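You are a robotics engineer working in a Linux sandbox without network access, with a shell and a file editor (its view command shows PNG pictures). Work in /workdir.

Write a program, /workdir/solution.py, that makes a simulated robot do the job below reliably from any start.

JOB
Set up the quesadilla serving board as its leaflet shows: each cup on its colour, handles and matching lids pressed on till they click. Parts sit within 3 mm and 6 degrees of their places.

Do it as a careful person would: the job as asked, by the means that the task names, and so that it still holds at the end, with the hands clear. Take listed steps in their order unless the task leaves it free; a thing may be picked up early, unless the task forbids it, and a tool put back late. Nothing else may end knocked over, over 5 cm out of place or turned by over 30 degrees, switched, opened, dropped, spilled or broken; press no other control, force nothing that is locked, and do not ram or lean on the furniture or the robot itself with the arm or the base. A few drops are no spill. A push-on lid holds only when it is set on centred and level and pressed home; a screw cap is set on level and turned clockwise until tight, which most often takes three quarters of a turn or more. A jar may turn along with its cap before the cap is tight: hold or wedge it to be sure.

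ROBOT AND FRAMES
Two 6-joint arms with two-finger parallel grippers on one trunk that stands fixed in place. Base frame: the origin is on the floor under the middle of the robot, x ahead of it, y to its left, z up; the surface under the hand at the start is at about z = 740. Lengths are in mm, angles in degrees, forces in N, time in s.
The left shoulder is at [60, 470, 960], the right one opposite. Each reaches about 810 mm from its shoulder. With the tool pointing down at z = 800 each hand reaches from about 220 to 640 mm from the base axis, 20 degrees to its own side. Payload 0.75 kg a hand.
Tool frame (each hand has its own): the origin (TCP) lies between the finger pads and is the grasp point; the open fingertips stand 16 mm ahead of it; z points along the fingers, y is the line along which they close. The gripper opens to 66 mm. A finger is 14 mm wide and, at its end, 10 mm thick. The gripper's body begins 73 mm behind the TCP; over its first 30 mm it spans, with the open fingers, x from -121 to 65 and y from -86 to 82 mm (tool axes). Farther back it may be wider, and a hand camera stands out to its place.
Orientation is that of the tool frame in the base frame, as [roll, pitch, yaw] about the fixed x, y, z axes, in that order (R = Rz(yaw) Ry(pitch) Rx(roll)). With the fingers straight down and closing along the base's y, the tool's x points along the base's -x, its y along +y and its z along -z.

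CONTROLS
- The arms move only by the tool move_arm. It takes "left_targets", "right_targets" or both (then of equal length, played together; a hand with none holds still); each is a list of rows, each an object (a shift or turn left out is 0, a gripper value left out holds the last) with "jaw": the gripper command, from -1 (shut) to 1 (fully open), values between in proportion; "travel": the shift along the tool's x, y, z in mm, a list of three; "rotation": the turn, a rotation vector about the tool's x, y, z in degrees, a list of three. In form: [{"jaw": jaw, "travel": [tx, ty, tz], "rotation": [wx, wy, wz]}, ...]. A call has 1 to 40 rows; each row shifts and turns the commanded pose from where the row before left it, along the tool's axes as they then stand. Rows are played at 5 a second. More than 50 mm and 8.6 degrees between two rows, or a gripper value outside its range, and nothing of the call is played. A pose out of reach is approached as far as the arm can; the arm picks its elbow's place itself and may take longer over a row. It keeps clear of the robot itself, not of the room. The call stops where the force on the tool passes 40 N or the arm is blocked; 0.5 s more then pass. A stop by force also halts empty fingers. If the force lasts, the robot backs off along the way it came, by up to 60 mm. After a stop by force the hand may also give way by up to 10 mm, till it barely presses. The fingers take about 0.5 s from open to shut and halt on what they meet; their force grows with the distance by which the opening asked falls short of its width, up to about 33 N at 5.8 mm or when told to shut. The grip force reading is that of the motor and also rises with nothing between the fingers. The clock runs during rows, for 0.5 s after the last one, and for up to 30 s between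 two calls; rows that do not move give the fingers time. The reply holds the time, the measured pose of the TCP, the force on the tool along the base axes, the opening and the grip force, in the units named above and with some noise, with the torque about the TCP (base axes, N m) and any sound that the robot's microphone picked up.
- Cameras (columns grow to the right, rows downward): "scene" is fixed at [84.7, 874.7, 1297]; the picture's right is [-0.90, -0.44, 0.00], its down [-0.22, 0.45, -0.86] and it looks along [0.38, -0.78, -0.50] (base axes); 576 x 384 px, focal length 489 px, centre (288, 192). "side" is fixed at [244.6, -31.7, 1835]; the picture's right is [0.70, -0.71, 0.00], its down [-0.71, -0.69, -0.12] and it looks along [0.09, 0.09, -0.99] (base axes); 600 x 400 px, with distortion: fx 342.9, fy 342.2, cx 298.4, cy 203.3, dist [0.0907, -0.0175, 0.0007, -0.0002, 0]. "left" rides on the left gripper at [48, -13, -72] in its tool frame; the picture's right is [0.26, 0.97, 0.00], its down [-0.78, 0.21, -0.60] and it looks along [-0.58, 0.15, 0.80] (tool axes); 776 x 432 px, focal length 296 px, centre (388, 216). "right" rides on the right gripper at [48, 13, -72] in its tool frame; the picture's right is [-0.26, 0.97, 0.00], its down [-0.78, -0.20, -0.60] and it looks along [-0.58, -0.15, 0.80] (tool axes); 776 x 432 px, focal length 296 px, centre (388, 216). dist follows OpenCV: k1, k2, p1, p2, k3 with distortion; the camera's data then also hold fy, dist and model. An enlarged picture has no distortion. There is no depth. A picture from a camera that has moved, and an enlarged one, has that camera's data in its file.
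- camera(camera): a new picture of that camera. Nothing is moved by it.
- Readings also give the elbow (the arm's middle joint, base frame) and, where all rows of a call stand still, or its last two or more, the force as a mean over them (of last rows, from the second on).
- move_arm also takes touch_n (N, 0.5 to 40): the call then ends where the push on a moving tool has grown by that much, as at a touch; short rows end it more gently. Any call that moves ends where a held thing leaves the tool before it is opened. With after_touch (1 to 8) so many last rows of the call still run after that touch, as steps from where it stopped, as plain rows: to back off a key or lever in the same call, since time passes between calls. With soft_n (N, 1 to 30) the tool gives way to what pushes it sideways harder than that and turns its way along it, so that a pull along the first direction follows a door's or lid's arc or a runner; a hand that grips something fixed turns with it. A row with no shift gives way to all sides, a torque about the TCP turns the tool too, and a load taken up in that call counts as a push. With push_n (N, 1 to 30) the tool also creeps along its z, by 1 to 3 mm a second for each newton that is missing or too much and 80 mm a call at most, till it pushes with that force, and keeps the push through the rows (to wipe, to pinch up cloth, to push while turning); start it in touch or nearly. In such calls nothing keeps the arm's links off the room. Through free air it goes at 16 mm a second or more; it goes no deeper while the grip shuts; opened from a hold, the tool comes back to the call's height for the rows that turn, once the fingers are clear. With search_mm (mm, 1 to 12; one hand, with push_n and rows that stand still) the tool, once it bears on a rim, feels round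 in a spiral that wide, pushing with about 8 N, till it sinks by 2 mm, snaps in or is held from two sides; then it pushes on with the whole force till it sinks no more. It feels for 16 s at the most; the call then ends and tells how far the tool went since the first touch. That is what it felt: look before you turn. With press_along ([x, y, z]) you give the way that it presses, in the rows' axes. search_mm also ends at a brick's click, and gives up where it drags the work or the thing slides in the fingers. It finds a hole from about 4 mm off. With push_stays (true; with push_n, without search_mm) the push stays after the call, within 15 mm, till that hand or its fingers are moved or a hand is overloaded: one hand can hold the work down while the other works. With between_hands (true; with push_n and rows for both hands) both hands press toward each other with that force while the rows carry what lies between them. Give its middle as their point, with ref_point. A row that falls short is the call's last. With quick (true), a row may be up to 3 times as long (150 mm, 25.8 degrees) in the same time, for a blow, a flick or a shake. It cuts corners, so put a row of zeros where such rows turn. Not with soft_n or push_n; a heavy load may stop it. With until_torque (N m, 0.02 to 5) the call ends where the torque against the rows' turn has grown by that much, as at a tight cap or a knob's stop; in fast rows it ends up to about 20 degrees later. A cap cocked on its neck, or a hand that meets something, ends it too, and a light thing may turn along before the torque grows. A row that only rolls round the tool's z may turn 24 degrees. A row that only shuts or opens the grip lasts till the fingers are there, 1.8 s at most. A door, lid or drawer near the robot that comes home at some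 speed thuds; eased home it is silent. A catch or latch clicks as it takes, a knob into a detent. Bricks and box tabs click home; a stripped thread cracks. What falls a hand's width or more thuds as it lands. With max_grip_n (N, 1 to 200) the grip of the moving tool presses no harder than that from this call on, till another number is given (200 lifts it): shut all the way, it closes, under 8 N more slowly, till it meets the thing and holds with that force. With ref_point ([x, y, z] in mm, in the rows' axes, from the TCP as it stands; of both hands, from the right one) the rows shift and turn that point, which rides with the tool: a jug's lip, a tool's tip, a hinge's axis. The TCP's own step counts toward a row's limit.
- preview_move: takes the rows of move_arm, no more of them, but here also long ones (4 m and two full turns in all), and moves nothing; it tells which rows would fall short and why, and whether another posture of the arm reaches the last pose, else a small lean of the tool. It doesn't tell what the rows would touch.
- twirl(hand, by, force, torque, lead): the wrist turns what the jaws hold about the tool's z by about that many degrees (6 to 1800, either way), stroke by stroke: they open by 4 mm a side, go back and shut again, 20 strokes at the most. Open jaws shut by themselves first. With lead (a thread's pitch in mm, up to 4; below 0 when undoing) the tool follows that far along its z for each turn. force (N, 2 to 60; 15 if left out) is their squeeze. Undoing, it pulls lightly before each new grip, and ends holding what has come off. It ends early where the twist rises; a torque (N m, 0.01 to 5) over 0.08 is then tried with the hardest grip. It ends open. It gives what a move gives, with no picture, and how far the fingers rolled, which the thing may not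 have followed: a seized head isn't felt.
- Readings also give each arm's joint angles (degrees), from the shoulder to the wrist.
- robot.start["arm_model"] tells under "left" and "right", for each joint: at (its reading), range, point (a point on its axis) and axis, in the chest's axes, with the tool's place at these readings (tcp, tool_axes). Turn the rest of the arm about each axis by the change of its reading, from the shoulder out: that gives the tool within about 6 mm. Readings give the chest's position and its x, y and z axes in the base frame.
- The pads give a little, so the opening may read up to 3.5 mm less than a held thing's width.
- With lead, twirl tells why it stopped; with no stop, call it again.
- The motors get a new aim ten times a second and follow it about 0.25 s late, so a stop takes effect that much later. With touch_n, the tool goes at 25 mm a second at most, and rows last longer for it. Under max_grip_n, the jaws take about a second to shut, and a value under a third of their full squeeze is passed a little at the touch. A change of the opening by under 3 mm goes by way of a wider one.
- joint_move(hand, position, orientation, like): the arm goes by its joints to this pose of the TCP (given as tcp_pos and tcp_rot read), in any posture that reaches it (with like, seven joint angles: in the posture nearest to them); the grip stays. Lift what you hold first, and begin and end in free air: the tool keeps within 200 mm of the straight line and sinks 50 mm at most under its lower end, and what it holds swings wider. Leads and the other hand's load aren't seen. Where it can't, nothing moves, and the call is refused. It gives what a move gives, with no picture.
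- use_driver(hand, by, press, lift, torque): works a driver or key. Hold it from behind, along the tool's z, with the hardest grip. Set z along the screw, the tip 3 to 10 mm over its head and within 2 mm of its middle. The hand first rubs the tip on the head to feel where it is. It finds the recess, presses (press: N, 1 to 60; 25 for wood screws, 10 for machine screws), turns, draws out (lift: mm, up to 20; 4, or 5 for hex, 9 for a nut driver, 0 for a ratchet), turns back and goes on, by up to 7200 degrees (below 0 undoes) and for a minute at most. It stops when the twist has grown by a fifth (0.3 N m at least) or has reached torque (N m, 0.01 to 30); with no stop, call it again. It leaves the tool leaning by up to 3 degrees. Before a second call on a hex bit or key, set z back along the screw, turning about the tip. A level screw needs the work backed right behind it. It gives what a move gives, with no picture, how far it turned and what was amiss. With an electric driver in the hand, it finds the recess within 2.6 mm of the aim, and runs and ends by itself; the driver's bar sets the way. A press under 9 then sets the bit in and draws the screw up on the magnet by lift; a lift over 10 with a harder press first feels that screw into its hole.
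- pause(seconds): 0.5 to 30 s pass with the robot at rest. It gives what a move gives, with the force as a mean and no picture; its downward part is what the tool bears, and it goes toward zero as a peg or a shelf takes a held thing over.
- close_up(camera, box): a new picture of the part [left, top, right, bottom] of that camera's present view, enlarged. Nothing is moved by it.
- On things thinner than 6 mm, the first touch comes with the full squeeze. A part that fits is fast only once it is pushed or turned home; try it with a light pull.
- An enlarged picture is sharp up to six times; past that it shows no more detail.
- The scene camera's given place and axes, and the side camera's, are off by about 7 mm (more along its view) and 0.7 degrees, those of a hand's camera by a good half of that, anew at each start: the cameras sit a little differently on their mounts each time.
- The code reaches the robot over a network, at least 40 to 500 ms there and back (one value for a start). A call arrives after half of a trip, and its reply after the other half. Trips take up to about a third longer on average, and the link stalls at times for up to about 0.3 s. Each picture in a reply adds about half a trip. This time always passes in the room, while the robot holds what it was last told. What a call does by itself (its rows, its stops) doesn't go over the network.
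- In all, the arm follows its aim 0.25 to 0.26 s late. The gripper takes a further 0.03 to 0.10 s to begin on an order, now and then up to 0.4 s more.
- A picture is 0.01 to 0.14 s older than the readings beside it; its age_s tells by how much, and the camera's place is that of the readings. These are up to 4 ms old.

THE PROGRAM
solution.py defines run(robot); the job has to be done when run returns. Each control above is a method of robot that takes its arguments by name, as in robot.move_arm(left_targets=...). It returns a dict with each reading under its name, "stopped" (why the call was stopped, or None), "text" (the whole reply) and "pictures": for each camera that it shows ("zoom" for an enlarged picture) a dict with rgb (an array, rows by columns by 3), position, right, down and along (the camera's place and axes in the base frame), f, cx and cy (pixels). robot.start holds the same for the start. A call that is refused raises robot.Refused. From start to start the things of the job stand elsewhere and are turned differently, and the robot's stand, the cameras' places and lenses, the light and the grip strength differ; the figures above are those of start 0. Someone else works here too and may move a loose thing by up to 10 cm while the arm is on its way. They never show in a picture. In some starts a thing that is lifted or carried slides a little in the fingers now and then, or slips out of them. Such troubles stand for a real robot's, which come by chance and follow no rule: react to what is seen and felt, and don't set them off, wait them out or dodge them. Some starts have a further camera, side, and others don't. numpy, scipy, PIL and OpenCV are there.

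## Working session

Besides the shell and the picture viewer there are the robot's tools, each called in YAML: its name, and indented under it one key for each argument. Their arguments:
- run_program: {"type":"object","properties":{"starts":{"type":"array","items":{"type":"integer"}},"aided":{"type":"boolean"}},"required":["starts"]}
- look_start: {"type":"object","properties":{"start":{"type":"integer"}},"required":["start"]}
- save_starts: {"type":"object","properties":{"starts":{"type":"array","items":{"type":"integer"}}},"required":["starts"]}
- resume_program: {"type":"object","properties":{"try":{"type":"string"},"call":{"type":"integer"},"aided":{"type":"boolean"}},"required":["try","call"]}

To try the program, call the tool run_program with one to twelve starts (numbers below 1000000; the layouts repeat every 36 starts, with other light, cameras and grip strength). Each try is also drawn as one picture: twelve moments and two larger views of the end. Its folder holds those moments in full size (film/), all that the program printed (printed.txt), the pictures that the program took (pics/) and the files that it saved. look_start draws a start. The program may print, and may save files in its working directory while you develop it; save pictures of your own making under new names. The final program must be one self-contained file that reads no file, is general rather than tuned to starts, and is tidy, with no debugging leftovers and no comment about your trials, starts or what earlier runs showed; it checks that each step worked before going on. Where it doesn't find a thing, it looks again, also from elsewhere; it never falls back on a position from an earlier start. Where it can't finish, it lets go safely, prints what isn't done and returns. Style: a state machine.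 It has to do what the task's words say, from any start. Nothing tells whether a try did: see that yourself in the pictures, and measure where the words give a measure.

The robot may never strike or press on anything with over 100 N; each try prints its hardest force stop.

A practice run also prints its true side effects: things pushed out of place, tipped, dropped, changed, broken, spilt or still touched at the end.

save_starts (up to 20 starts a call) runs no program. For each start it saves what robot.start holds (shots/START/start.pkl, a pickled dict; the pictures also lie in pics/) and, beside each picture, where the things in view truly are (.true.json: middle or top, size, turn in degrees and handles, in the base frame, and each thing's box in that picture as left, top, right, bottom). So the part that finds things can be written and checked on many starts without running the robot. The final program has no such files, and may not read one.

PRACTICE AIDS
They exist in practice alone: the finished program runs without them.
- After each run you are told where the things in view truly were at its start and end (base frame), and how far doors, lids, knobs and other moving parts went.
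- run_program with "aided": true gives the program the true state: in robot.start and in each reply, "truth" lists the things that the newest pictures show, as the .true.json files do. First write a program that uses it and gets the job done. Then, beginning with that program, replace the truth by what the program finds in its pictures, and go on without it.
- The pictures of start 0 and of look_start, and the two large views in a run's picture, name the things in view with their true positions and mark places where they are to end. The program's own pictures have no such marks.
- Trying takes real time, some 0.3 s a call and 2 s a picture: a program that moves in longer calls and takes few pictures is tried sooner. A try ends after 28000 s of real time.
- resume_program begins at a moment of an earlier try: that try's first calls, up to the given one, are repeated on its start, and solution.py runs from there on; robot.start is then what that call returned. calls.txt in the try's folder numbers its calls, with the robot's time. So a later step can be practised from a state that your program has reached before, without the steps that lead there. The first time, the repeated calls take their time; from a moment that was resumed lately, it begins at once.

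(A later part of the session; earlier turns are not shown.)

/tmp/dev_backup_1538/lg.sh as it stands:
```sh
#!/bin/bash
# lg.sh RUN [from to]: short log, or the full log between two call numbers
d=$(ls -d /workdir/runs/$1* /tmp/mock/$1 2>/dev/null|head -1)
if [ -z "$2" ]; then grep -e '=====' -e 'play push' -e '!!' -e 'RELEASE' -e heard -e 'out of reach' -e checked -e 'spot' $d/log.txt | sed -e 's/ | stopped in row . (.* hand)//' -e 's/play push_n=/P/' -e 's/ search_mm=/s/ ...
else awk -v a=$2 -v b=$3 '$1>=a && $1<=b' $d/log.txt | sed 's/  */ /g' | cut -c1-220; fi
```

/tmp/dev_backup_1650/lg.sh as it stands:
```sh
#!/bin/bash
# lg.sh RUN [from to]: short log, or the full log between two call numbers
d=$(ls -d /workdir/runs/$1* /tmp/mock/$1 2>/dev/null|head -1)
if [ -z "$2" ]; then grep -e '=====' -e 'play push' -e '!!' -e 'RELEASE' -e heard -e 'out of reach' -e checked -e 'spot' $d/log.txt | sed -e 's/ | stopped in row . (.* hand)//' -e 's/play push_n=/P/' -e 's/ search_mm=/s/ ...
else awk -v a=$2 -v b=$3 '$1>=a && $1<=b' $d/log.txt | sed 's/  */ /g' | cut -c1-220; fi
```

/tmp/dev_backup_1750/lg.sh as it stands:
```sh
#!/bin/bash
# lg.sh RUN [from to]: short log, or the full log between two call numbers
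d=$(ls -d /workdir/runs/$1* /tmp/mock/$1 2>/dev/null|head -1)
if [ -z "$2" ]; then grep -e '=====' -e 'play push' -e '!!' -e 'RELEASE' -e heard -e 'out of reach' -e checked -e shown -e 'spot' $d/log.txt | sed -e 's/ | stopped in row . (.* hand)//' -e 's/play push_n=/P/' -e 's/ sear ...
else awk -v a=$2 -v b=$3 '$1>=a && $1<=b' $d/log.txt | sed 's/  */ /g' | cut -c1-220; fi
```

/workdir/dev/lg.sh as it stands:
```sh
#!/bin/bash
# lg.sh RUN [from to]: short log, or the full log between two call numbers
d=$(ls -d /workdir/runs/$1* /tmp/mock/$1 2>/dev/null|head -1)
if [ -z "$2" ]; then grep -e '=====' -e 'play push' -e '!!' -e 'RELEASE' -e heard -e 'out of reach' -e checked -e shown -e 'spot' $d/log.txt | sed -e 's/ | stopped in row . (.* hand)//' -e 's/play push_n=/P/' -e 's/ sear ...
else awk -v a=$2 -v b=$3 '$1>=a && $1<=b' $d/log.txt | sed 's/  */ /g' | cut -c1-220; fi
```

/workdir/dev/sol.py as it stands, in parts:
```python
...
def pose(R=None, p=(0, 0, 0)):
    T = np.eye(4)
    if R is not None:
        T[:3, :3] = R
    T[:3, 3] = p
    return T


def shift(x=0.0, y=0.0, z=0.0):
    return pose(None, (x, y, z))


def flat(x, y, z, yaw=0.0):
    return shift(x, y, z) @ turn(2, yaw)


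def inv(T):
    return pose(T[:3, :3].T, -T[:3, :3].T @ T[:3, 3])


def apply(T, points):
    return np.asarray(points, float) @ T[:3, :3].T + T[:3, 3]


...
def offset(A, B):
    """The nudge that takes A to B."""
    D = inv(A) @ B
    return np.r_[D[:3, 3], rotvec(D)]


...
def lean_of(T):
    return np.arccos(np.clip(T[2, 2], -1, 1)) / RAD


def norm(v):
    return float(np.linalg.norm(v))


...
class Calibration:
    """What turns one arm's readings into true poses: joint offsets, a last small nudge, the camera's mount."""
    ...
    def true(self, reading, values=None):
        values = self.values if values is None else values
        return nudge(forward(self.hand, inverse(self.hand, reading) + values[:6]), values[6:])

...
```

```bash
cd /workdir/runs; ls -d 020*; cat 020_start3/printed.txt | tail -5; tail -3 020_start3/log.txt | cut -c1-200; ls 020_start3; ls 020_start10 020_start12 2>&1 | head -20; free -m; for s in 7 8 11 16 17 0; do echo "## $s"; grep -h "checked spoon\|checked ques" 020_start$s/log.txt | sed 's/  */ /g' | sed 's/checked //' | cut -c1-110 | grep -v "spoon.*ok TRUE.*yaw -\?[012] tilt 0"; done
```

```text
020_start0
020_start10
020_start11
020_start12
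020_start15
020_start16
020_start17
020_start18
020_start19
020_start3
020_start7
020_start8
52 spot white lid 0.88(614,-267,0) 0.22(324,-594,0) 0.20(466,-595,0) 0.18(560,-609,0) 0.17(729,-597,0) 0.15(549,-610,0) 0.12(755,-393,0)
52 spot green lid 0.87(553,-424,0) 0.76(553,-424,0) 0.73(553,-424,0) 0.71(553,-424,0) 0.57(553,-424,0)
52 spot quesadilla 0.68(514,173,174) 0.56(570,-39,61) 0.54(662,227,130) 0.53(586,62,27) 0.42(514,173,-5) 0.33(558,48,22) 0.33(667,219,123)
calls.txt
dbg
film
film.png
log.txt
pics
printed.txt
rec.pkl
snaps.pkl
solution.py
020_start10:
dbg
log.txt
pics
printed.txt
rec.pkl
snaps.pkl
solution.py

020_start12:
dbg
log.txt
pics
printed.txt
rec.pkl
snaps.pkl
solution.py
               total        used        free      shared  buff/cache   available
Mem:            3987         432        3157          13         656        3555
Swap:              0           0           0
## 7
531 quesadilla [-2.9 -0.4 -0.2 -0.1 -0.0 0.7] NOT OK TRUE [-3.4 0.7 0.6] yaw 1 tilt 0
557 quesadilla [-2.2 0.0 -0.2 -0.1 -0.0 0.9] NOT OK TRUE [-3.4 0.7 0.6] yaw 1 tilt 0
586 quesadilla [-0.5 -0.9 -0.2 0.0 -0.0 0.8] ok TRUE [-1.5 -0.4 0.6] yaw 1 tilt 0
612 quesadilla [-1.8 -0.7 -0.1 -0.1 -0.0 0.7] ok TRUE [-2.9 0.7 0.6] yaw 1 tilt 0
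638 quesadilla [-0.5 0.3 -0.1 -0.1 0.0 0.5] ok TRUE [-2.4 0.7 0.6] yaw 1 tilt 0
683 quesadilla [ 0.2 -1.6 -0.1 -0.2 0.0 0.8] ok TRUE [-1.9 -0.3 0.6] yaw 1 tilt 0
691 quesadilla [ 0.4 -1.7 -0.2 -0.3 -0.0 0.6] ok TRUE [-1.9 -0.3 0.6] yaw 1 tilt 0
691 quesadilla [-0.9 0.1 -0.3 -0.2 -0.0 0.4] ok TRUE [-2.4 0.7 0.6] yaw 1 tilt 0
691 quesadilla [-1.6 0.6 -0.2 -0.1 -0.0 0.1] ok TRUE [-2.9 0.7 0.6] yaw 1 tilt 0
691 quesadilla [-0.5 -0.1 -0.3 -0.0 -0.0 0.4] ok TRUE [-1.5 -0.4 0.6] yaw 1 tilt 0
## 8
646 quesadilla [-2.0 -0.3 -0.2 0.0 0.0 0.9] NOT OK TRUE [-2.6 -0.4 0.6] yaw 0 tilt 0
674 quesadilla [-2.1 -1.0 -0.2 0.0 -0.0 1.3] NOT OK TRUE [-2.7 -1.4 0.6] yaw 1 tilt 0
701 quesadilla [-1.4 -0.7 -0.1 0.1 -0.0 0.3] ok TRUE [-2.6 -0.4 0.6] yaw 0 tilt 0
733 quesadilla [-3.8 -0.6 -0.1 0.2 0.0 1.2] NOT OK TRUE [-3.6 -0.3 0.6] yaw 1 tilt 0
765 quesadilla [-1.1 -3.5 -0.1 0.4 -0.0 1.7] NOT OK TRUE [-1.7 -3.4 0.6] yaw 1 tilt 0
879 quesadilla [-1.8 -0.7 -0.1 -0.1 0.0 0.3] NOT OK TRUE [-2.6 -0.3 0.6] yaw 0 tilt 0
905 quesadilla [-3.4 -0.0 -0.2 0.1 0.0 0.7] NOT OK TRUE [-3.6 -0.3 0.6] yaw 0 tilt 0
931 quesadilla [-0.4 -1.1 -0.2 0.0 0.0 0.3] ok TRUE [-0.6 -1.4 0.6] yaw 0 tilt 0
958 quesadilla [-0.1 -0.7 -0.2 0.2 0.0 -0.2] ok TRUE [-0.6 0.6 0.6] yaw 0 tilt 0
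966 quesadilla [-0.7 -1.1 -0.3 0.3 0.0 0.3] ok TRUE [-0.6 -1.4 0.6] yaw 0 tilt 0
966 quesadilla [-0.4 -0.6 -0.4 0.0 0.0 -0.3] ok TRUE [-0.6 0.6 0.6] yaw 0 tilt 0
966 quesadilla [ 4.4 -2.5 -0.2 0.5 0.0 1.0] - TRUE [ 3.3 -2.6 0.6] yaw 0 tilt 0
## 11
595 quesadilla [ 3.1 0.2 -0.3 0.0 0.0 0.9] NOT OK TRUE [-3.4 0.4 0.6] yaw 1 tilt 0
622 quesadilla [ 1.5 0.5 -0.3 -0.1 -0.0 0.6] ok TRUE [-2.3 -0.6 0.6] yaw 0 tilt 0
650 quesadilla [ 0.4 -0.7 -0.1 0.1 -0.0 0.5] ok TRUE [-1.4 1.5 0.6] yaw 0 tilt 0
676 quesadilla [ 3.1 0.0 0.0 -0.3 -0.0 0.4] NOT OK TRUE [-4.4 0.4 0.6] yaw 0 tilt 0
706 quesadilla [ 2.7 0.9 0.0 -0.1 -0.0 0.7] NOT OK TRUE [-3.4 0.4 0.6] yaw 1 tilt 0
891 quesadilla [ 2.2 0.6 -0.1 0.0 0.0 -0.1] NOT OK TRUE [-3.4 -1.6 0.6] yaw 0 tilt 0
918 quesadilla [ 3.1 1.0 -0.1 -0.2 0.0 0.5] NOT OK TRUE [-3.4 -1.6 0.6] yaw 1 tilt 0
944 quesadilla [-0.2 0.1 -0.2 -0.2 0.0 0.9] ok TRUE [-0.4 -0.5 0.6] yaw 1 tilt 0
952 quesadilla [ 0.6 0.2 -0.2 -0.2 -0.0 0.9] ok TRUE [-0.4 -0.5 0.6] yaw 1 tilt 0
952 quesadilla [ 0.4 -1.2 -0.2 0.0 0.0 0.1] ok TRUE [-1.4 0.5 0.6] yaw 0 tilt 0
952 quesadilla [ 1.4 0.5 -0.5 -0.1 -0.0 0.4] ok TRUE [-1.3 -1.5 0.6] yaw 1 tilt 0
## 16
583 quesadilla [-1.2 -0.1 -0.3 0.2 0.0 0.8] ok TRUE [-2.6 -0.4 0.6] yaw 0 tilt 0
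613 quesadilla [ 2.5 0.0 -0.3 -0.2 0.0 0.9] NOT OK TRUE [-3.6 -0.3 0.6] yaw 0 tilt 0
641 quesadilla [ 2.5 0.7 -0.3 -0.5 -0.0 1.4] NOT OK TRUE [-3.7 -1.3 0.6] yaw 0 tilt 0
677 quesadilla [ 0.8 0.3 -0.2 -0.5 0.0 1.5] ok TRUE [-1.7 -1.4 0.6] yaw 0 tilt 0
703 quesadilla [-2.6 -0.0 -0.1 -0.1 0.0 0.2] NOT OK TRUE [-2.6 -0.4 0.6] yaw 0 tilt 0
731 quesadilla [-1.6 0.1 -0.2 0.0 -0.0 0.6] ok TRUE [-1.6 -0.4 0.6] yaw 0 tilt 0
870 quesadilla [-1.2 0.5 -0.5 0.2 0.0 0.1] ok TRUE [-1.6 -0.4 0.6] yaw 0 tilt 0
870 quesadilla [ 1.4 0.0 -0.3 -0.4 -0.0 0.5] ok TRUE [-1.7 -1.4 0.6] yaw 0 tilt 0
870 quesadilla [-2.0 -0.4 -0.4 0.1 -0.0 0.6] ok TRUE [-2.6 -0.4 0.6] yaw 0 tilt 0
## 17
569 quesadilla [-2.5 -0.5 -0.2 -0.0 -0.0 0.6] NOT OK TRUE [-2.6 -0.4 0.6] yaw 1 tilt 0
595 quesadilla [ 0.2 -0.2 -0.2 0.1 -0.0 0.2] ok TRUE [-0.7 -0.5 0.6] yaw 0 tilt 0
621 quesadilla [-4.8 -0.8 -0.2 -0.1 0.0 0.6] NOT OK TRUE [-5.6 -0.3 0.6] yaw 1 tilt 0
658 quesadilla [ 2.2 -0.1 -0.3 -0.1 -0.0 0.4] NOT OK TRUE [1.4 0.5 0.6] yaw 0 tilt 0
685 quesadilla [ 2.3 0.2 -0.4 -0.1 0.0 0.6] NOT OK TRUE [2.4 0.4 0.6] yaw 1 tilt 0
713 quesadilla [-3.6 -0.2 -0.1 -0.0 0.0 0.4] NOT OK TRUE [-4.6 -0.3 0.6] yaw 0 tilt 0
740 quesadilla [ 1.0 -0.2 -0.2 -0.1 0.0 0.1] ok TRUE [0.4 0.5 0.6] yaw 0 tilt 0
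767 quesadilla [ 0.3 -0.1 -0.1 0.0 -0.0 0.5] ok TRUE [-0.6 0.6 0.6] yaw 1 tilt 0
794 quesadilla [ 0.2 -0.6 -0.1 -0.0 0.0 0.4] ok TRUE [-0.6 -0.4 0.6] yaw 1 tilt 0
802 quesadilla [ 0.5 -0.7 -0.1 0.2 0.0 0.2] ok TRUE [-0.6 -0.4 0.6] yaw 1 tilt 0
802 quesadilla [ 0.8 -0.2 -0.2 -0.1 -0.0 0.4] ok TRUE [-0.6 0.6 0.6] yaw 1 tilt 0
802 quesadilla [ 0.9 0.1 -0.3 -0.0 -0.0 -0.0] ok TRUE [0.4 0.5 0.6] yaw 0 tilt 0
802 quesadilla [-0.1 -0.3 -0.4 -0.1 -0.0 0.2] ok TRUE [-0.7 -0.5 0.6] yaw 0 tilt 0
## 0
596 quesadilla [ 2.9 0.4 -0.2 0.0 -0.0 1.3] NOT OK TRUE [-3.0 0.5 0.6] yaw 1 tilt 0
624 quesadilla [ 2.9 1.6 -0.2 -0.0 0.0 1.1] NOT OK TRUE [-3.0 -0.5 0.6] yaw 0 tilt 0
650 quesadilla [-0.7 2.0 -0.1 0.0 0.0 0.6] NOT OK TRUE [ 0.0 -0.5 0.6] yaw 0 tilt 0
682 quesadilla [ 1.1 0.2 -0.0 0.2 0.0 0.7] ok TRUE [-2.0 1.5 0.6] yaw 0 tilt 0
714 quesadilla [ 1.0 1.4 -0.2 0.0 -0.0 1.2] ok TRUE [-1.0 -0.5 0.6] yaw 1 tilt 0
745 quesadilla [-0.2 -0.5 -0.3 -0.0 -0.0 0.4] ok TRUE [0.0 0.5 0.6] yaw 0 tilt 0
775 quesadilla [ 3.8 0.5 0.1 -0.1 0.0 0.9] NOT OK TRUE [3.0 1.5 0.6] yaw 1 tilt 0
806 quesadilla [-3.5 -0.1 -0.1 -0.0 0.0 0.1] NOT OK TRUE [-4.0 0.5 0.6] yaw 0 tilt 0
837 quesadilla [ 3.1 -2.1 -0.4 -0.0 0.0 0.3] NOT OK TRUE [ 3.0 -1.5 0.6] yaw 0 tilt 0
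895 quesadilla [-3.1 -0.1 -0.2 -0.0 0.0 0.7] NOT OK TRUE [-3.0 0.5 0.6] yaw 0 tilt 0
930 quesadilla [ 3.6 -2.7 -0.3 -0.1 -0.0 0.2] NOT OK TRUE [ 3.0 -2.5 0.6] yaw 0 tilt 0
964 quesadilla [-6.8 -0.7 -0.1 -0.0 0.0 1.2] NOT OK TRUE [-7.0 -0.5 0.6] yaw 1 tilt 0
972 quesadilla [-2.2 1.2 -0.5 -0.1 -0.0 -0.0] ok TRUE [ 3.0 -0.5 0.6] yaw -1 tilt 0
972 quesadilla [ 1.4 1.3 -0.5 0.0 -0.0 1.0] ok TRUE [-1.0 -0.5 0.6] yaw 1 tilt 0
972 quesadilla [ 1.9 -1.5 -0.2 -0.0 -0.0 0.3] ok TRUE [-2.0 1.5 0.6] yaw 0 tilt 0
```

```bash
cd /workdir/runs; for s in 10 12 15 18 19; do echo "$s: $(tail -1 020_start$s/log.txt | cut -c1-80)"; done; dmesg 2>/dev/null | tail -3; cd ../dev; bash lg.sh 020_start7 505 557 | cut -c1-150
```

```text
10: 52 -- SURVEY
12: 52 -- SURVEY
15: 58 move l 19 [562.2 197.3 983.2] err [ 2.3 -0.9 -0.9] 0.2 Fz 0.5 op 65.9 
18: 52 spot red cup 0.75(363,-330,0) 0.60(363,-330,0) 0.53(363,-331,0) 0.29(491,-351
19: 52 spot rack 0.72(448,137,-89) 0.13(723,208,-173) 0.10(719,213,-170) 0.10(691,22
505 move l 3 [572.3 441.9 811.4] err [ 1.5 -0.2 0.9] 0.5 Fz 2.1 op 24.9 
506 move l 5 [572.3 441.9 796.4] err [ 0.1 -1.1 0.4] 0.3 Fz 2.2 op 24.9 
507 move l 3 [572.3 441.9 791.4] err [-0.4 0.3 0.0] 0.2 Fz 3.3 op 24.9 
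508 play max_grip_n=15 [572.1 442.7 791.3] op 13.2 grip 15.9 F [-4.0 0.2 0.7] 
509 move l 3 [572.1 442.7 799.3] err [-1.6 0.8 1.9] 0.1 Fz -2.6 op 13.2 
510 move l 5 [572.1 442.7 836.3] err [ 0.9 -1.1 2.6] 0.6 Fz -3.5 op 13.2 
510 -- ALIGN
511 move l 17 [389.3 137.6 895.7] err [-0.1 -1.5 0.6] 0.3 Fz 1.1 op 13.2 
512 fit 181 quesadilla sup 0.64 seen 126 share 0.60 d [ 1.3 0.4 1.1 -0.0 -0.9 -0.5] at [387.0 136.2 844.5]
512 fit 182 quesadilla sup 0.71 seen 121 share 0.56 d [-0.8 0.2 3.3 0.3 1.0 -0.4] at [385.0 135.9 846.8]
512 fit 183 board sup 0.68 seen 438 share 0.63 d [-0.8 0.6 0.3 0.0 -0.0 -0.1] at [387.4 127.8 764.3]
513 move l 5 [389.4 138.1 861.0] err [ 0.8 -0.6 -0.1] 0.3 Fz 1.0 op 13.2 
514 fit 184 quesadilla sup 0.66 seen 125 share 0.59 d [-0.4 0.3 0.7 0.0 0.3 -0.5] at [387.3 137.2 809.5]
514 fit 185 quesadilla sup 0.71 seen 123 share 0.57 d [-2.1 0.2 2.5 0.3 2.2 -0.3] at [385.6 137.0 811.2]
514 fit 186 board sup 0.69 seen 401 share 0.56 d [ 0.1 0.1 0.1 0.0 -0.1 -0.0] at [387.5 127.6 764.1]
515 move l 2 [389.7 138.1 855.1] err [0.8 0.3 0.2] 0.3 Fz 1.9 op 13.2 
515 -- INSERT
516 move l 2 [389.7 138.1 852.1] err [0.8 0.1 0.3] 0.4 Fz 1.0 op 13.2 
517 move l 12 [389.7 138.1 819.1] err [-0.7 0.5 -1.0] 0.5 Fz 2.0 op 13.2 
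518 fit 187 quesadilla sup 0.57 seen 126 share 0.59 d [-0.1 0.3 0.3 0.2 0.1 -0.4] at [386.2 138.7 767.5]
518 fit 188 quesadilla sup 0.54 seen 126 share 0.60 d [ 0.2 0.3 -0.2 0.2 0.7 -0.4] at [386.5 138.7 767.0]
518 fit 189 board sup 0.72 seen 259 share 0.37 d [-0.1 -0.0 0.6 -0.0 0.1 0.0] at [387.5 127.8 764.6]
519 move l 1 [389.7 138.2 816.3] err [-1.4 0.5 -0.2] 0.2 Fz -0.2 op 13.2 
520 move l 1 [389.7 138.2 816.1] err [-1.2 -0.9 -0.5] 0.4 Fz 1.0 op 13.2 
521 move l 1 [389.7 138.2 815.6] err [ 1.0 1.0 -0.1] 0.2 Fz 0.0 op 13.2 
522 move l 1 [389.7 138.2 815.5] err [ 2.1 -0.5 0.4] 0.2 Fz 0.1 op 13.2 
523 move l 1 [389.7 138.2 815.5] err [ 1.5 -0.4 -1.6] 0.4 Fz 8.7 op 13.2 
524 move l 1 [389.7 138.2 814.0] err [ 0.4 -0.3 0.1] 0.3 Fz 3.6 op 13.2 
524 -- RELEASE height -1.3 off [ 0.6 -0.3]
525 play max_grip_n=200.0 [390.7 137.6 814.6] op 19.2 grip 0.0 F [-1.6 1.8 -0.5] 
525 -- WITHDRAW
526 move l 3 [390.7 137.6 822.6] err [-2.3 0.7 3.5] 0.2 Fz -3.5 op 19.2 
527 move l 4 [390.7 137.6 846.6] err [-0.9 0.8 3.0] 0.2 Fz -3.5 op 19.2 
528 move l 4 [360.7 136.0 884.5] err [-0.5 -0.8 2.3] 0.3 Fz -1.6 op 66.0 
528 -- CHECK
529 fit 190 board sup 0.62 seen 478 share 0.65 d [ 0.4 -0.2 0.6 -0.0 -0.0 0.0] at [387.3 127.4 764.6]
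530 move l 17 [401.3 109.8 877.9] err [-0.3 0.8 1.1] 0.2 Fz -0.1 op 66.0 
531 fit 191 board sup 0.60 seen 471 share 0.62 d [ 0.1 -0.4 0.1 -0.0 -0.1 0.1] at [387.0 127.3 764.1]
531 fit 192 quesadilla sup 0.65 seen 339 share 0.86 d [-2.9 -0.4 -0.2 -0.1 -0.0 0.7] at [383.5 137.1 763.8]
531 checked quesadilla [-2.9 -0.4 -0.2 -0.1 -0.0 0.7] NOT OK TRUE [-3.4 0.7 0.6] yaw 1 tilt 0
531 ===== quesadilla from [383.5 137.1 763.8] to [-10.5 0.0] left cost 1.8 lean 0 open 25
532 move l 17 [356.9 135.6 886.8] err [ 0.5 -1.0 1.9] 0.2 Fz -1.7 op 66.0 
533 fit 193 board sup 0.63 seen 489 share 0.66 d [-0.1 0.4 0.7 -0.0 -0.1 -0.2] at [387.4 127.4 764.7]
533 fit 194 quesadilla sup 0.72 seen 138 share 0.72 d [ 0.5 -0.2 0.0 -0.0 -0.0 -0.1] at [384.4 137.2 764.4]
534 move l 4 [387.7 137.6 849.4] err [-0.3 -0.3 1.3] 0.2 Fz 1.4 op 66.0 
535 fit 195 board sup 0.66 seen 912 share 0.62 d [-0.1 -0.0 0.6 -0.0 -0.0 0.0] at [387.4 127.5 764.6]
535 fit 196 quesadilla sup 0.70 seen 266 share 0.68 d [ 0.0 -0.1 -0.0 0.0 0.0 -0.0] at [384.5 137.1 764.4]
535 -- GRASP
536 move l 4 [387.8 137.5 837.4] err [ 1.2 -0.4 0.9] 0.4 Fz 2.7 op 24.9 
537 move l 4 [387.8 137.5 822.4] err [ 0.7 -0.5 0.5] 0.5 Fz 1.9 op 24.9 
538 move l 3 [387.8 137.5 817.4] err [-0.1 0.2 0.2] 0.4 Fz 2.6 op 24.9 
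539 play max_grip_n=15 [387.6 137.8 817.4] op 12.0 grip 12.9 F [0.7 0.4 1.8] 
540 move l 3 [387.6 137.8 825.4] err [-1.3 1.1 -2.8] 0.2 Fz -3.5 op 12.0 
541 move l 5 [387.6 137.8 862.4] err [-0.7 0.8 -2.4] 0.2 Fz -4.3 op 12.0 
541 -- ALIGN
542 move l 5 [392.0 138.3 896.3] err [-0.1 -1.2 -1.0] 0.0 Fz 0.7 op 12.0 
543 fit 197 quesadilla sup 0.60 seen 123 share 0.59 d [ 2.0 0.7 -2.1 1.2 -1.4 -0.1] at [390.6 137.7 839.8]
543 fit 198 quesadilla sup 0.71 seen 138 share 0.67 d [ 4.8 1.1 -5.8 0.8 -3.8 -0.7] at [393.4 138.3 836.1]
543 fit 199 board sup 0.68 seen 452 share 0.64 d [-0.1 -0.0 0.4 -0.0 0.0 0.0] at [387.4 127.6 764.4]
544 move l 4 [391.1 138.0 868.2] err [-0.4 -0.7 1.3] 0.6 Fz 2.2 op 12.0 
545 fit 200 quesadilla sup 0.65 seen 140 share 0.69 d [-0.0 1.2 0.1 0.8 0.0 -0.8] at [388.9 137.2 810.3]
545 fit 201 quesadilla sup 0.65 seen 141 share 0.70 d [ 0.0 1.1 0.1 0.8 0.2 -0.8] at [389.0 137.2 810.3]
545 fit 202 board sup 0.69 seen 415 share 0.58 d [ 0.2 0.2 0.4 0.0 -0.0 -0.0] at [387.6 127.4 764.4]
546 move l 2 [391.3 137.9 863.2] err [-0.4 -0.6 -0.4] 0.5 Fz 2.1 op 12.0 
546 -- INSERT
547 move l 2 [391.3 137.9 860.2] err [-0.3 -0.1 0.4] 0.3 Fz 0.7 op 12.0 
548 move l 12 [391.3 137.9 827.2] err [ 0.8 -0.1 -0.1] 0.6 Fz 1.6 op 12.0 
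549 fit 203 quesadilla sup 0.58 seen 139 share 0.67 d [ 0.0 1.3 -0.1 0.9 0.0 -0.6] at [389.7 138.0 768.0]
549 fit 204 quesadilla sup 0.49 seen 131 share 0.62 d [-1.0 0.6 1.2 0.5 0.5 -0.4] at [388.7 137.3 769.3]
549 fit 205 board sup 0.76 seen 291 share 0.41 d [-0.3 -0.4 0.6 -0.0 0.1 -0.0] at [387.2 127.7 764.6]
550 move l 2 [390.9 138.0 824.4] err [ 0.2 0.7 -0.2] 0.5 Fz 0.7 op 12.0 
550 -- RELEASE height 0.8 off [0.6 0.5]
551 play max_grip_n=200.0 [390.9 139.1 824.0] op 19.9 grip 0.0 F [-0.8 -0.7 1.3] 
551 -- WITHDRAW
552 move l 3 [390.9 139.1 832.0] err [-0.5 0.5 -0.8] 0.4 Fz -3.2 op 19.9 
553 move l 4 [390.9 139.1 856.0] err [ 0.7 0.7 -0.9] 0.2 Fz -2.8 op 19.9 
554 move l 4 [363.8 138.1 895.6] err [ 1.4 0.3 -0.1] 0.4 Fz -1.9 op 65.9 
554 -- CHECK
555 fit 206 board sup 0.64 seen 495 share 0.67 d [ 0.2 -0.1 0.3 -0.0 -0.0 -0.0] at [387.1 127.5 764.3]
556 move l 16 [403.1 109.8 877.9] err [ 0.2 1.3 -1.2] 0.2 Fz 0.0 op 65.9 
557 fit 207 board sup 0.60 seen 462 share 0.61 d [ 0.2 0.1 -0.0 -0.0 -0.1 0.2] at [387.2 127.4 764.0]
557 fit 208 quesadilla sup 0.60 seen 339 share 0.86 d [-4.2 0.0 -0.2 -0.1 -0.0 0.9] at [384.4 137.7 763.8]
557 checked quesadilla [-2.2 0.0 -0.2 -0.1 -0.0 0.9] NOT OK TRUE [-3.4 0.7 0.6] yaw 1 tilt 0
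557 ===== quesadilla from [384.4 137.7 763.8] to [-10.5 0.0] left cost 3.3 lean 0 open 25
```

```bash
cd /workdir/dev; python - <<'EOF'
import cv2,numpy as np
d='/workdir/runs/020_start7/dbg/'
ims=[cv2.imread(d+'%03d.jpg'%i) for i in (184,187,192,196)]
a=[cv2.resize(ims[0][0:300,230:560],None,fx=2,fy=2,interpolation=cv2.INTER_CUBIC),cv2.resize(ims[1][0:300,230:560],None,fx=2,fy=2,interpolation=cv2.INTER_CUBIC),
cv2.resize(ims[2][0:300,776+230:776+560],None,fx=2,fy=2,interpolation=cv2.INTER_CUBIC)]
cv2.imwrite('/tmp/m.png',np.hstack(a))
EOF
```

```text
(no output)
```

View /tmp/m.png

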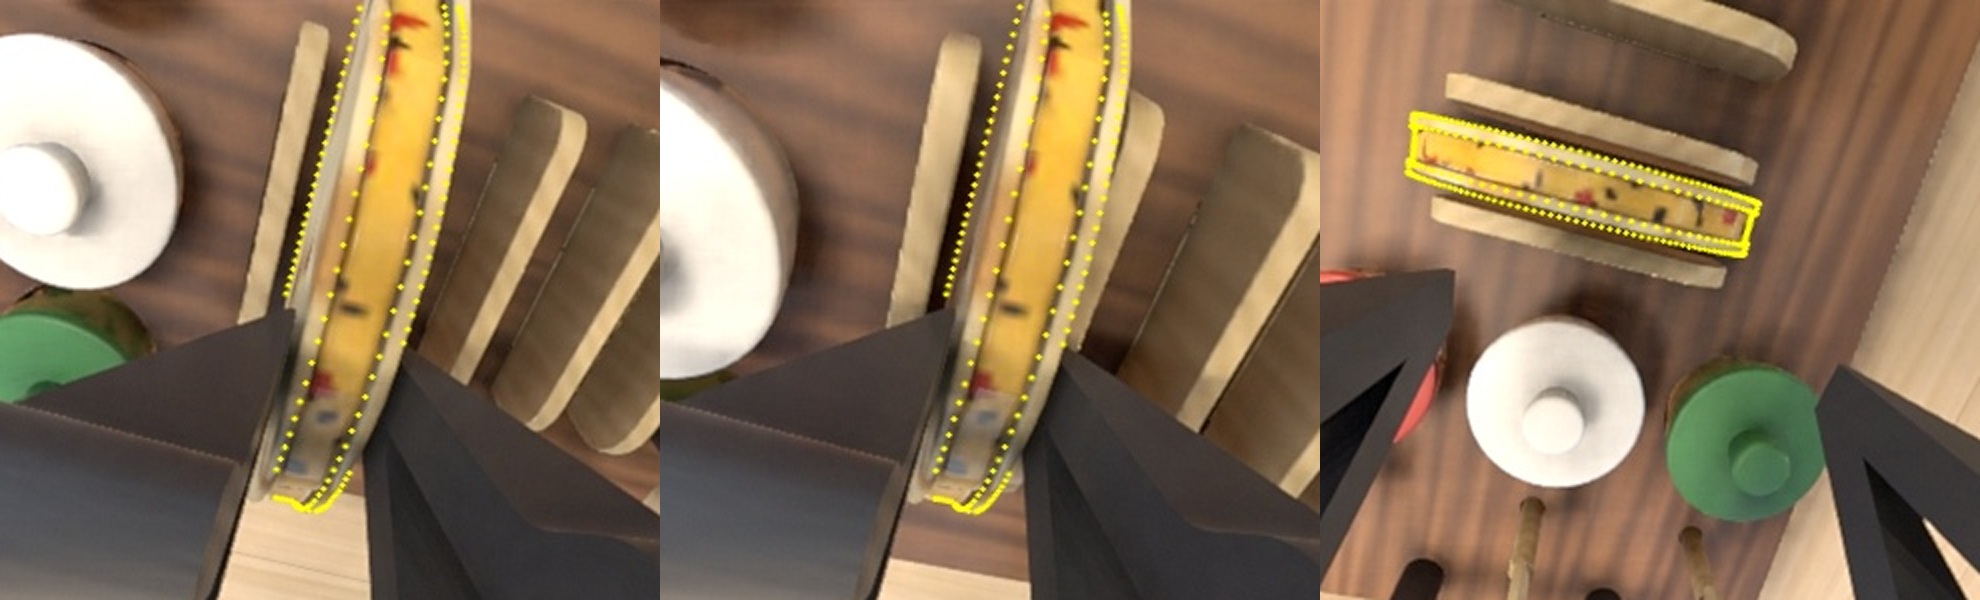

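```bash
cd /workdir/dev; cat > t6.py <<'EOF'
import sys,numpy as np, sol as S, snaps, rec
from scipy.spatial.transform import Rotation
np.set_printoptions(suppress=True,precision=1,linewidth=200,floatmode='fixed')
def tool_at(R,n,hand,cal):
    r=R.calls[n][2]; C=S.Calibration(hand); C.values,C.mount=cal
    return C.true(S.pose(Rotation.from_euler('xyz',r[hand+'_tcp_rot'],degrees=True).as_matrix(),r[hand+'_tcp_pos']))
def things(t): return t['things'] if isinstance(t,dict) else t
for run in sys.argv[1:]:
    R=snaps.Run('/workdir/runs/'+run); print('##',run); cur=None; prev=None
    for x in R.snaps:
        if x['part']<0: continue
        name,T,c=x['things'][x['part']]
        if name!='quesadilla': continue
        if x['state']=='APPROACH': prev=x; cur=None
        if c=='hand':
            if cur is None: cur=dict(L0=S.inv(x['tool'])@T,first=x,app=prev)
            cur['last']=x
        elif cur and x['state']=='CHECK':
            h=cur['last']['hand']; n=max(i for i in range(cur['last']['n'],x['n']) if 'max_grip_n' in R.calls[i][1])
            g=max(i for i in range(cur['app']['n'],cur['first']['n']) if 'max_grip_n' in R.calls[i][1])
            tool=tool_at(R,n-1,h,x['cal']); P=tool@cur['L0']; G=tool_at(R,g,h,x['cal'])@cur['L0']
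            def near(tr,P):
                q=[t for t in things(tr) if 'quesadilla' in t['name']]
                t=min(q,key=lambda t:S.norm(np.array(t['centre'])-S.apply(P,(0,0,25.4)))); return S.apply(S.inv(P),t['centre'])-(0,0,25.4)
            y=[s for s in R.snaps if s['n']>x['n']][0]
            sg=np.sign(P[:3,0]@tool[:3,0]+1e-9)
            print(g,h[0],'lean %2.0f'%(180-S.lean_of(tool)),'op',R.calls[g][2][h+'_opening'],R.calls[n-1][2][h+'_opening'],'camside x%+d'%np.sign(tool[0,0]),'at grasp',near(cur['app']['truth'],G)*(sg,sg,1),'at end',near(y['truth'],P)*(sg,sg,1),'fits',S.offset(cur['L0'],S.inv(cur['last']['tool'])@cur['last']['things'][x['part']][1])[[0,2,4]]*(sg,1,sg))
            cur=None
EOF
python t6.py 020_start7 020_start8 020_start11 020_start16 020_start17 020_start0
```

```text
## 020_start7
508 l lean  0 op 13.2 13.2 camside x-1 at grasp [4.1 1.6 6.4] at end [ 2.9 -0.7  3.5] fits [-0.9  1.8  0.6]
539 l lean  3 op 12.0 12.0 camside x-1 at grasp [ 0.5 -0.7  0.5] at end [ 2.1 -0.5 -6.9] fits [-4.8 -5.7  3.8]
565 l lean  3 op 11.8 11.8 camside x-1 at grasp [ 1.3 -0.7  0.5] at end [ 1.2  0.6 -5.7] fits [-4.6 -6.1  3.1]
594 l lean  2 op 13.1 13.1 camside x-1 at grasp [4.8 1.9 5.1] at end [ 3.7 -0.5  1.3] fits [ 1.2  1.4 -0.9]
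620 l lean  2 op 13.4 13.4 camside x-1 at grasp [ 3.7 -0.1  4.1] at end [ 3.2 -0.2  1.6] fits [ 0.9  0.9 -0.7]
660 l lean 15 op 13.4 13.2 camside x-1 at grasp [0.5 1.1 2.4] at end [ 0.8  0.2 -2.5] fits [-1.0 -0.7  0.6]
## 020_start8
625 l lean  1 op 13.3 13.3 camside x-1 at grasp [ 1.2 -3.0  1.6] at end [-1.1 -1.9  1.2] fits [-0.8  0.2  0.4]
654 l lean  2 op 12.2 12.2 camside x-1 at grasp [-2.0 -3.6  0.6] at end [-1.1 -1.6 -3.7] fits [-2.6 -2.7  1.8]
682 l lean  3 op 11.9 11.9 camside x-1 at grasp [-1.9 -2.1  0.6] at end [-0.7 -1.7 -3.2] fits [-2.9 -3.0  2.0]
709 l lean  8 op 13.2 13.2 camside x-1 at grasp [ 2.7 -4.5  2.4] at end [ 1.0 -1.7 -0.0] fits [-0.2 -1.8  0.1]
742 l lean  4 op 11.6 11.6 camside x-1 at grasp [-2.1 -4.4  0.5] at end [-1.3  0.2 -5.6] fits [-5.2 -5.7  3.6]
859 l lean  1 op 13.4 13.4 camside x-1 at grasp [ 1.0 -2.8  2.2] at end [ 1.5 -1.7 -3.2] fits [-0.2  0.1  0.1]
887 l lean  2 op 12.5 12.5 camside x-1 at grasp [-1.0 -2.7  0.3] at end [  0.2  -1.2 -11.9] fits [ -2.8 -10.6   1.9]
913 l lean  3 op 12.0 12.0 camside x-1 at grasp [-1.1 -2.8  0.4] at end [-0.6 -1.6 -5.2] fits [-2.5 -3.0  1.8]
939 l lean 31 op 13.3 13.3 camside x+1 at grasp [-4.2  1.0  0.8] at end [ 3.4  2.7 -1.1] fits [ 1.9 -0.8 -1.3]
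## 020_start11
577 l lean  1 op 13.7 13.7 camside x-1 at grasp [2.6 5.6 0.8] at end [ 9.1  0.3 -0.6] fits [-0.3  0.2  0.3]
604 l lean  3 op 12.4 12.4 camside x-1 at grasp [6.3 0.8 0.5] at end [ 8.4  1.1 -2.3] fits [-2.5 -1.7  1.8]
630 l lean 15 op 13.5 13.5 camside x-1 at grasp [-1.0  4.8 -2.3] at end [ 6.8  0.2 -3.1] fits [-0.2 -2.7 -0.1]
658 l lean 24 op 13.4 13.4 camside x-1 at grasp [7.1 5.6 2.0] at end [11.7  0.9  0.7] fits [ 1.3  1.5 -0.8]
685 l lean  5 op 11.8 11.8 camside x-1 at grasp [6.9 0.8 0.2] at end [ 7.1 -0.2 -4.9] fits [-6.3 -5.2  4.6]
872 l lean 16 op 12.3 12.3 camside x-1 at grasp [0.9 5.3 0.9] at end [ 7.8  0.9 -6.5] fits [-0.3 -6.2 -1.2]
899 l lean  4 op 12.3 11.8 camside x-1 at grasp [7.0 0.5 0.0] at end [ 7.0 -0.0 -6.9] fits [-3.9 -5.9  3.2]
926 l lean  4 op 12.1 12.1 camside x-1 at grasp [6.3 0.5 0.1] at end [ 5.4 -0.6 -7.6] fits [-5.1 -4.9  4.1]
## 020_start16
565 l lean  0 op 13.3 13.2 camside x-1 at grasp [10.9 -5.2  1.8] at end [ 5.1 -4.6 -1.8] fits [ 0.6 -1.1 -0.5]
591 l lean  1 op 13.5 13.5 camside x-1 at grasp [7.1 9.3 1.2] at end [ 5.9 -4.4  0.4] fits [-0.7  0.9  0.4]
622 l lean  2 op 12.5 12.5 camside x-1 at grasp [ 4.0 -4.1  0.6] at end [ 4.5 -3.8 -5.1] fits [-1.8 -1.4  1.1]
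656 l lean 13 op 11.5 11.5 camside x-1 at grasp [ 4.2 -3.7  0.6] at end [ 3.4 -4.2 -7.5] fits [-4.8 -6.3  2.9]
685 l lean  9 op 13.3 13.3 camside x-1 at grasp [10.6 -6.4  2.3] at end [ 7.4 -4.6  0.5] fits [ 1.4  1.4 -0.9]
713 l lean  2 op 12.4 12.4 camside x-1 at grasp [ 4.0 -4.2  0.3] at end [ 4.5 -3.7 -4.3] fits [-2.7 -1.9  1.8]
## 020_start17
549 l lean  1 op 13.5 13.5 camside x-1 at grasp [-4.2  1.9  3.2] at end [-4.0  0.4  3.4] fits [ 0.3  2.2 -0.3]
577 l lean  1 op 12.6 12.6 camside x-1 at grasp [-6.0  0.4  0.2] at end [-5.0  0.9 -2.6] fits [-0.9 -1.4  0.5]
603 l lean  1 op 13.2 13.2 camside x-1 at grasp [-4.2  1.7  3.1] at end [-2.1  0.1 -1.1] fits [-1.3  0.0  0.9]
636 l lean  1 op 12.8 12.8 camside x-1 at grasp [-5.6 -1.1  0.4] at end [-6.0  0.4  0.5] fits [-1.9 -0.7  1.1]
667 l lean 17 op 12.6 12.6 camside x-1 at grasp [-7.2 -0.1  0.5] at end [-8.3  0.3 -3.0] fits [-1.6 -2.1  0.9]
694 l lean 14 op 12.2 12.2 camside x-1 at grasp [-5.3  0.1  0.4] at end [-4.9  0.9 -2.7] fits [-1.8 -2.2  1.1]
722 l lean  1 op 12.8 12.8 camside x-1 at grasp [-5.6  1.8  0.4] at end [-5.7  0.4 -2.9] fits [-1.1 -1.3  0.6]
748 l lean 25 op 13.4 13.4 camside x-1 at grasp [-3.7 -3.1 -0.5] at end [-5.9  0.1 -1.3] fits [ 1.7 -1.1 -1.2]
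775 l lean 32 op 13.3 13.2 camside x-1 at grasp [ 1.1  4.5 -0.3] at end [-9.0 -0.1 -1.8] fits [-0.8 -1.5  0.6]
## 020_start0
575 l lean  0 op 13.1 13.1 camside x-1 at grasp [2.7 0.1 2.8] at end [ 1.3 -0.8 -2.5] fits [ 0.3 -2.0 -0.3]
604 l lean  1 op 11.9 11.9 camside x-1 at grasp [-0.5 -2.4  0.4] at end [-0.8 -0.7 -3.9] fits [-4.9 -5.3  1.4]
632 l lean  2 op 11.4 11.4 camside x-1 at grasp [-0.8 -2.7  0.4] at end [-0.6 -0.6 -8.1] fits [-4.6 -7.0  1.6]
659 l lean 16 op 11.1 11.1 camside x-1 at grasp [-0.1 -3.7  0.2] at end [-0.4 -1.5 -2.0] fits [-6.8 -5.5  2.0]
690 l lean  1 op 13.3 13.3 camside x-1 at grasp [2.6 0.4 3.1] at end [ -0.7   0.1 -12.8] fits [ -2.2 -12.0   1.8]
722 l lean  2 op 13.4 13.4 camside x-1 at grasp [ 2.1 -1.4  2.8] at end [ 0.5 -0.8 -1.0] fits [ 1.9 -0.7 -1.3]
753 l lean 39 op 13.5 13.5 camside x+1 at grasp [ 5.7 -2.5  1.8] at end [ 2.9  2.0 -0.7] fits [-1.0  2.6  1.0]
786 l lean  0 op 12.4 12.4 camside x-1 at grasp [ 0.2 -1.9  0.2] at end [-0.5 -0.9 -3.2] fits [-1.5 -3.1  1.0]
817 l lean 12 op 12.0 12.0 camside x-1 at grasp [-1.3 -0.7  0.5] at end [-2.8 -0.3 -7.1] fits [ 2.1 -7.0 -2.9]
875 l lean 34 op 12.1 12.1 camside x-1 at grasp [-1.5 -2.9  0.5] at end [-2.5 -1.2 -3.0] fits [-1.6 -2.4  1.0]
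909 l lean 14 op 11.9 11.9 camside x-1 at grasp [-1.8 -2.5  0.5] at end [-3.8  0.6 -7.8] fits [ 0.5 -7.6 -2.3]
944 l lean 13 op 12.1 12.1 camside x-1 at grasp [ 0.7 -2.0  0.3] at end [ 0.1 -0.4 -4.2] fits [-4.2 -3.7  2.9]
```

```bash
cd /workdir/dev; cat > t6.py <<'EOF'
import sys,numpy as np, sol as S, snaps, rec
from scipy.spatial.transform import Rotation
np.set_printoptions(suppress=True,precision=1,linewidth=200,floatmode='fixed',sign=' ')
def things(t): return t['things'] if isinstance(t,dict) else t
def carries(R,what='quesadilla'):
    "groups of in-hand snaps, each with the true centre in my frame"
    cur=[]; out=[]
    for i,x in enumerate(R.snaps[:-1]):
        if x['part']<0: continue
        name,T,c=x['things'][x['part']]
        if what in name and c=='hand' and x['state'] in('ALIGN','INSERT'):
            y=R.snaps[i+1]; tr=things(x['truth']); b=[t for t in tr if 'board' in t['name']]; B=y['things'][0][1]
            if not b or B is None: continue
            b=b[0]; Bt=S.flat(*b['centre'][:2],764,b['yaw']); F=S.shift(*(B-Bt)[:3,3])
            q=[t for t in tr if what in t['name']]
            if not q: continue
            t=min(q,key=lambda t:S.norm(S.apply(F,t['centre'])-S.apply(T,(0,0,25.4))))
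            x['true']=S.apply(F,t['centre']); x['t']=t; cur.append(x)
        elif cur and c!='hand': out.append(cur); cur=[]
    return out
if __name__=='__main__':
  for run in sys.argv[1:]:
    R=snaps.Run('/workdir/runs/'+run); print('##',run)
    for c in carries(R):
        L0=S.inv(c[0]['tool'])@c[0]['things'][c[0]['part']][1]; sg=np.sign(L0[0,0]); x=c[-1]
        print(c[0]['n'],'lean %2.0f op %.1f'%(180-S.lean_of(c[0]['tool']),c[0]['op']),' '.join('%s t%d'%(((S.apply(S.inv(x['tool']@L0),x['true'])-(0,0,25.4))*(sg,sg,1))[[0,2]],x['t']['tilt']) for x in c[:4]),
          'fit',((S.apply(S.inv(x['tool']@L0)@x['things'][x['part']][1],(0,0,25.4))-(0,0,25.4))*(sg,sg,1))[[0,2]])
EOF
python t6.py 020_start7 020_start8 020_start11 020_start16 020_start17 020_start0
```

```text
## 020_start7
512 lean  0 op 13.2 [ 3.4  5.5] t0 [ 3.3  6.0] t1 [ 3.1  5.8] t0 fit [-0.6  1.8]
543 lean  0 op 12.0 [ 1.3  0.1] t0 [ 1.6  0.6] t3 [ 0.7  0.1] t4 fit [-3.1 -5.8]
569 lean  0 op 11.8 [ 1.3  0.4] t0 [ 1.6  0.6] t3 [ 1.6  0.1] t3 fit [-3.2 -6.1]
598 lean  1 op 13.1 [ 4.6  3.7] t0 [ 4.5  4.0] t1 [ 4.6  4.4] t1 fit [ 0.8  1.4]
624 lean  0 op 13.4 [ 3.9  2.9] t0 [ 3.7  2.8] t1 [ 3.6  3.1] t1 fit [ 0.6  0.9]
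664 lean 15 op 13.4 [ 1.2  1.1] t0 [ 1.1  1.4] t1 [ 0.9  0.8] t1 fit [-0.8 -0.7]
## 020_start8
629 lean  0 op 13.3 [ 1.8  1.9] t0 [ 1.7  2.4] t0 [ 2.2  2.3] t1 fit [-0.6  0.2]
658 lean  0 op 12.2 [ 1.6  0.4] t0 [ 1.5  0.3] t1 [ 1.2  1.1] t2 fit [-1.8 -2.7]
686 lean  0 op 11.9 [ 1.3  0.3] t0 [ 1.9 -0.1] t2 [ 1.5  0.6] t2 fit [-2.0 -3.0]
713 lean  8 op 13.2 [ 3.8  0.4] t3 [ 4.1  0.2] t3 [ 3.9  0.3] t3 fit [-0.1 -1.8]
746 lean  0 op 11.6 [ 1.3  0.4] t1 [ 1.3  0.8] t3 [ 1.1  0.4] t3 fit [-3.6 -5.8]
863 lean  0 op 13.4 [ 3.7  3.2] t0 [ 3.9  3.1] t1 [ 2.8 -3.9] t2 fit [-0.2  0.1]
891 lean  0 op 12.5 [ 2.5 -5.7] t0 [ 2.7 -6.2] t2 [ 2.1 -6.2] t2 fit [ -1.9 -10.7]
917 lean  0 op 12.0 [ 2.5  0.8] t0 [ 1.7  0.7] t1 [ 1.8  0.8] t2 fit [-1.7 -3.0]
944 lean 32 op 13.3 [ 1.7  1.3] t0 [ 1.6  0.8] t1 [ 1.3  1.2] t1 fit [ 1.3 -0.8]
## 020_start11
581 lean  0 op 13.7 [ 2.3  2.6] t1 [ 2.0  2.4] t1 [ 2.0  3.6] t1 fit [-0.2  0.2]
608 lean  1 op 12.4 [ 0.8  1.4] t0 [ 1.0  1.4] t1 [ 1.1  1.4] t2 fit [-1.7 -1.7]
634 lean 16 op 13.5 [-0.3 -0.7] t0 [ 0.4 -0.5] t0 [ 0.1 -0.6] t0 fit [-0.2 -2.7]
662 lean 23 op 13.4 [ 5.1  4.2] t0 [ 5.1  3.7] t0 [ 5.3  4.0] t0 fit [ 0.9  1.5]
689 lean  0 op 11.8 [ 1.0  1.1] t0 [ 0.4  0.8] t4 [ 0.4  0.9] t5 fit [-4.3 -5.3]
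738 lean 32 op 13.1 [ 6.7  0.4] t3 [ 6.4  1.3] t3 [ 10.5 -12.8] t0 [  3.2  37.2] t7 fit [ 2.3  1.4]
876 lean 16 op 12.3 [ 1.7  1.5] t1 [ 1.1  1.9] t1 [ 1.4  2.1] t1 fit [-0.8 -6.2]
903 lean  0 op 11.9 [ 0.6  1.1] t0 [ 0.1  0.9] t3 [ 0.7  0.6] t3 fit [-2.4 -5.9]
930 lean  0 op 12.1 [ 0.4  0.2] t0 [ 0.4  0.7] t4 [ 0.9  0.2] t4 fit [-3.3 -5.0]
## 020_start16
569 lean  1 op 13.2 [ 3.7  0.0] t2 [ 3.9  0.3] t2 [ 4.0  0.5] t2 fit [ 0.4 -1.1]
595 lean  0 op 13.5 [ 2.6  3.1] t0 [ 2.7  3.3] t1 [ 2.8  3.3] t1 fit [-0.5  0.9]
626 lean  0 op 12.5 [ 1.0  0.7] t0 [ 0.8  0.5] t1 [ 1.3  0.6] t1 fit [-1.3 -1.4]
660 lean 16 op 11.5 [ 1.2  0.8] t0 [ 0.7  0.6] t3 [ 1.6  1.5] t3 fit [-3.5 -6.3]
689 lean  8 op 13.3 [ 5.2  3.8] t0 [ 4.8  4.5] t1 [ 4.9  4.0] t1 fit [ 1.0  1.4]
717 lean  0 op 12.4 [ 0.5  0.6] t0 [ 1.1  0.4] t1 [ 1.1  0.5] t2 fit [-1.9 -1.9]
## 020_start17
553 lean  1 op 13.5 [ 2.9  4.9] t0 [ 2.5  5.2] t1 [ 2.5  5.5] t1 fit [ 0.2  2.2]
581 lean  0 op 12.6 [ 0.9  0.4] t0 [ 1.3  0.1] t1 [ 1.4  0.9] t1 fit [-0.7 -1.4]
607 lean  1 op 13.2 [ 4.0  4.4] t1 [ 3.4  4.2] t1 [ 4.4  4.3] t1 fit [-0.9  0.0]
640 lean  0 op 12.8 [ 0.1  1.3] t0 [-0.2  1.2] t1 [ 0.3  1.1] t1 fit [-1.4 -0.7]
671 lean 16 op 12.6 [-2.2  1.1] t0 [-2.1  1.4] t1 [-1.4  0.8] t1 fit [-1.1 -2.1]
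698 lean 16 op 12.2 [ 1.0  0.2] t0 [ 1.2  0.6] t1 [ 1.9  0.7] t1 fit [-1.3 -2.2]
726 lean  0 op 12.8 [ 0.3  1.1] t0 [ 0.3  1.6] t1 [ 0.5  0.9] t1 fit [-0.9 -1.3]
752 lean 24 op 13.4 [ 2.3  3.4] t0 [ 2.3  3.3] t1 [ 2.2  3.5] t1 fit [ 1.1 -1.1]
779 lean 30 op 13.2 [-2.7  1.2] t1 [-2.5  1.0] t0 [-2.5  1.8] t0 fit [-0.6 -1.5]
## 020_start0
579 lean  0 op 13.1 [ 3.5  0.3] t2 [ 2.8  0.2] t2 [ 3.2 -0.1] t2 fit [ 0.1 -2.0]
608 lean  1 op 11.9 [ 0.7  1.3] t1 [ 0.2  0.8] t1 [ 0.3  1.6] t1 fit [-4.3 -5.3]
636 lean  1 op 11.4 [ 0.6  0.5] t0 [-0.2  0.5] t2 [ 0.2  0.7] t2 fit [-3.8 -7.0]
663 lean 16 op 11.1 [ 0.4  0.3] t0 [ 0.8  0.3] t2 [ 1.2  0.2] t2 fit [-5.9 -5.5]
694 lean  1 op 13.3 [ 2.3 -9.9] t7 [ 2.0 -9.1] t5 [ 2.4 -9.7] t5 fit [ -1.4 -12.0]
726 lean  1 op 13.4 [ 1.8  3.5] t1 [ 2.0  4.4] t1 [ 2.5  3.9] t2 fit [ 1.3 -0.7]
757 lean 39 op 13.5 [ 1.2  2.3] t1 [ 1.8  2.3] t1 [ 1.7  2.6] t1 fit [-0.6  2.6]
790 lean  1 op 12.4 [ 1.6  0.6] t1 [ 1.9  0.6] t1 [ 1.7  0.5] t1 fit [-1.0 -3.1]
821 lean 15 op 12.0 [-0.1  1.0] t1 [ 0.4  0.2] t3 [ 0.8  0.9] t3 fit [ 0.8 -7.0]
879 lean 31 op 12.1 [-1.6  1.5] t1 [-1.4  1.5] t1 [-1.0  2.3] t1 fit [-1.2 -2.5]
913 lean 15 op 11.9 [-1.7  0.1] t0 [-1.6  0.4] t3 [-1.0  1.2] t3 fit [-0.5 -7.6]
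948 lean 16 op 12.1 [ 2.0  1.1] t0 [ 1.6  0.3] t3 [ 2.4  0.7] t3 fit [-2.9 -3.7]
```

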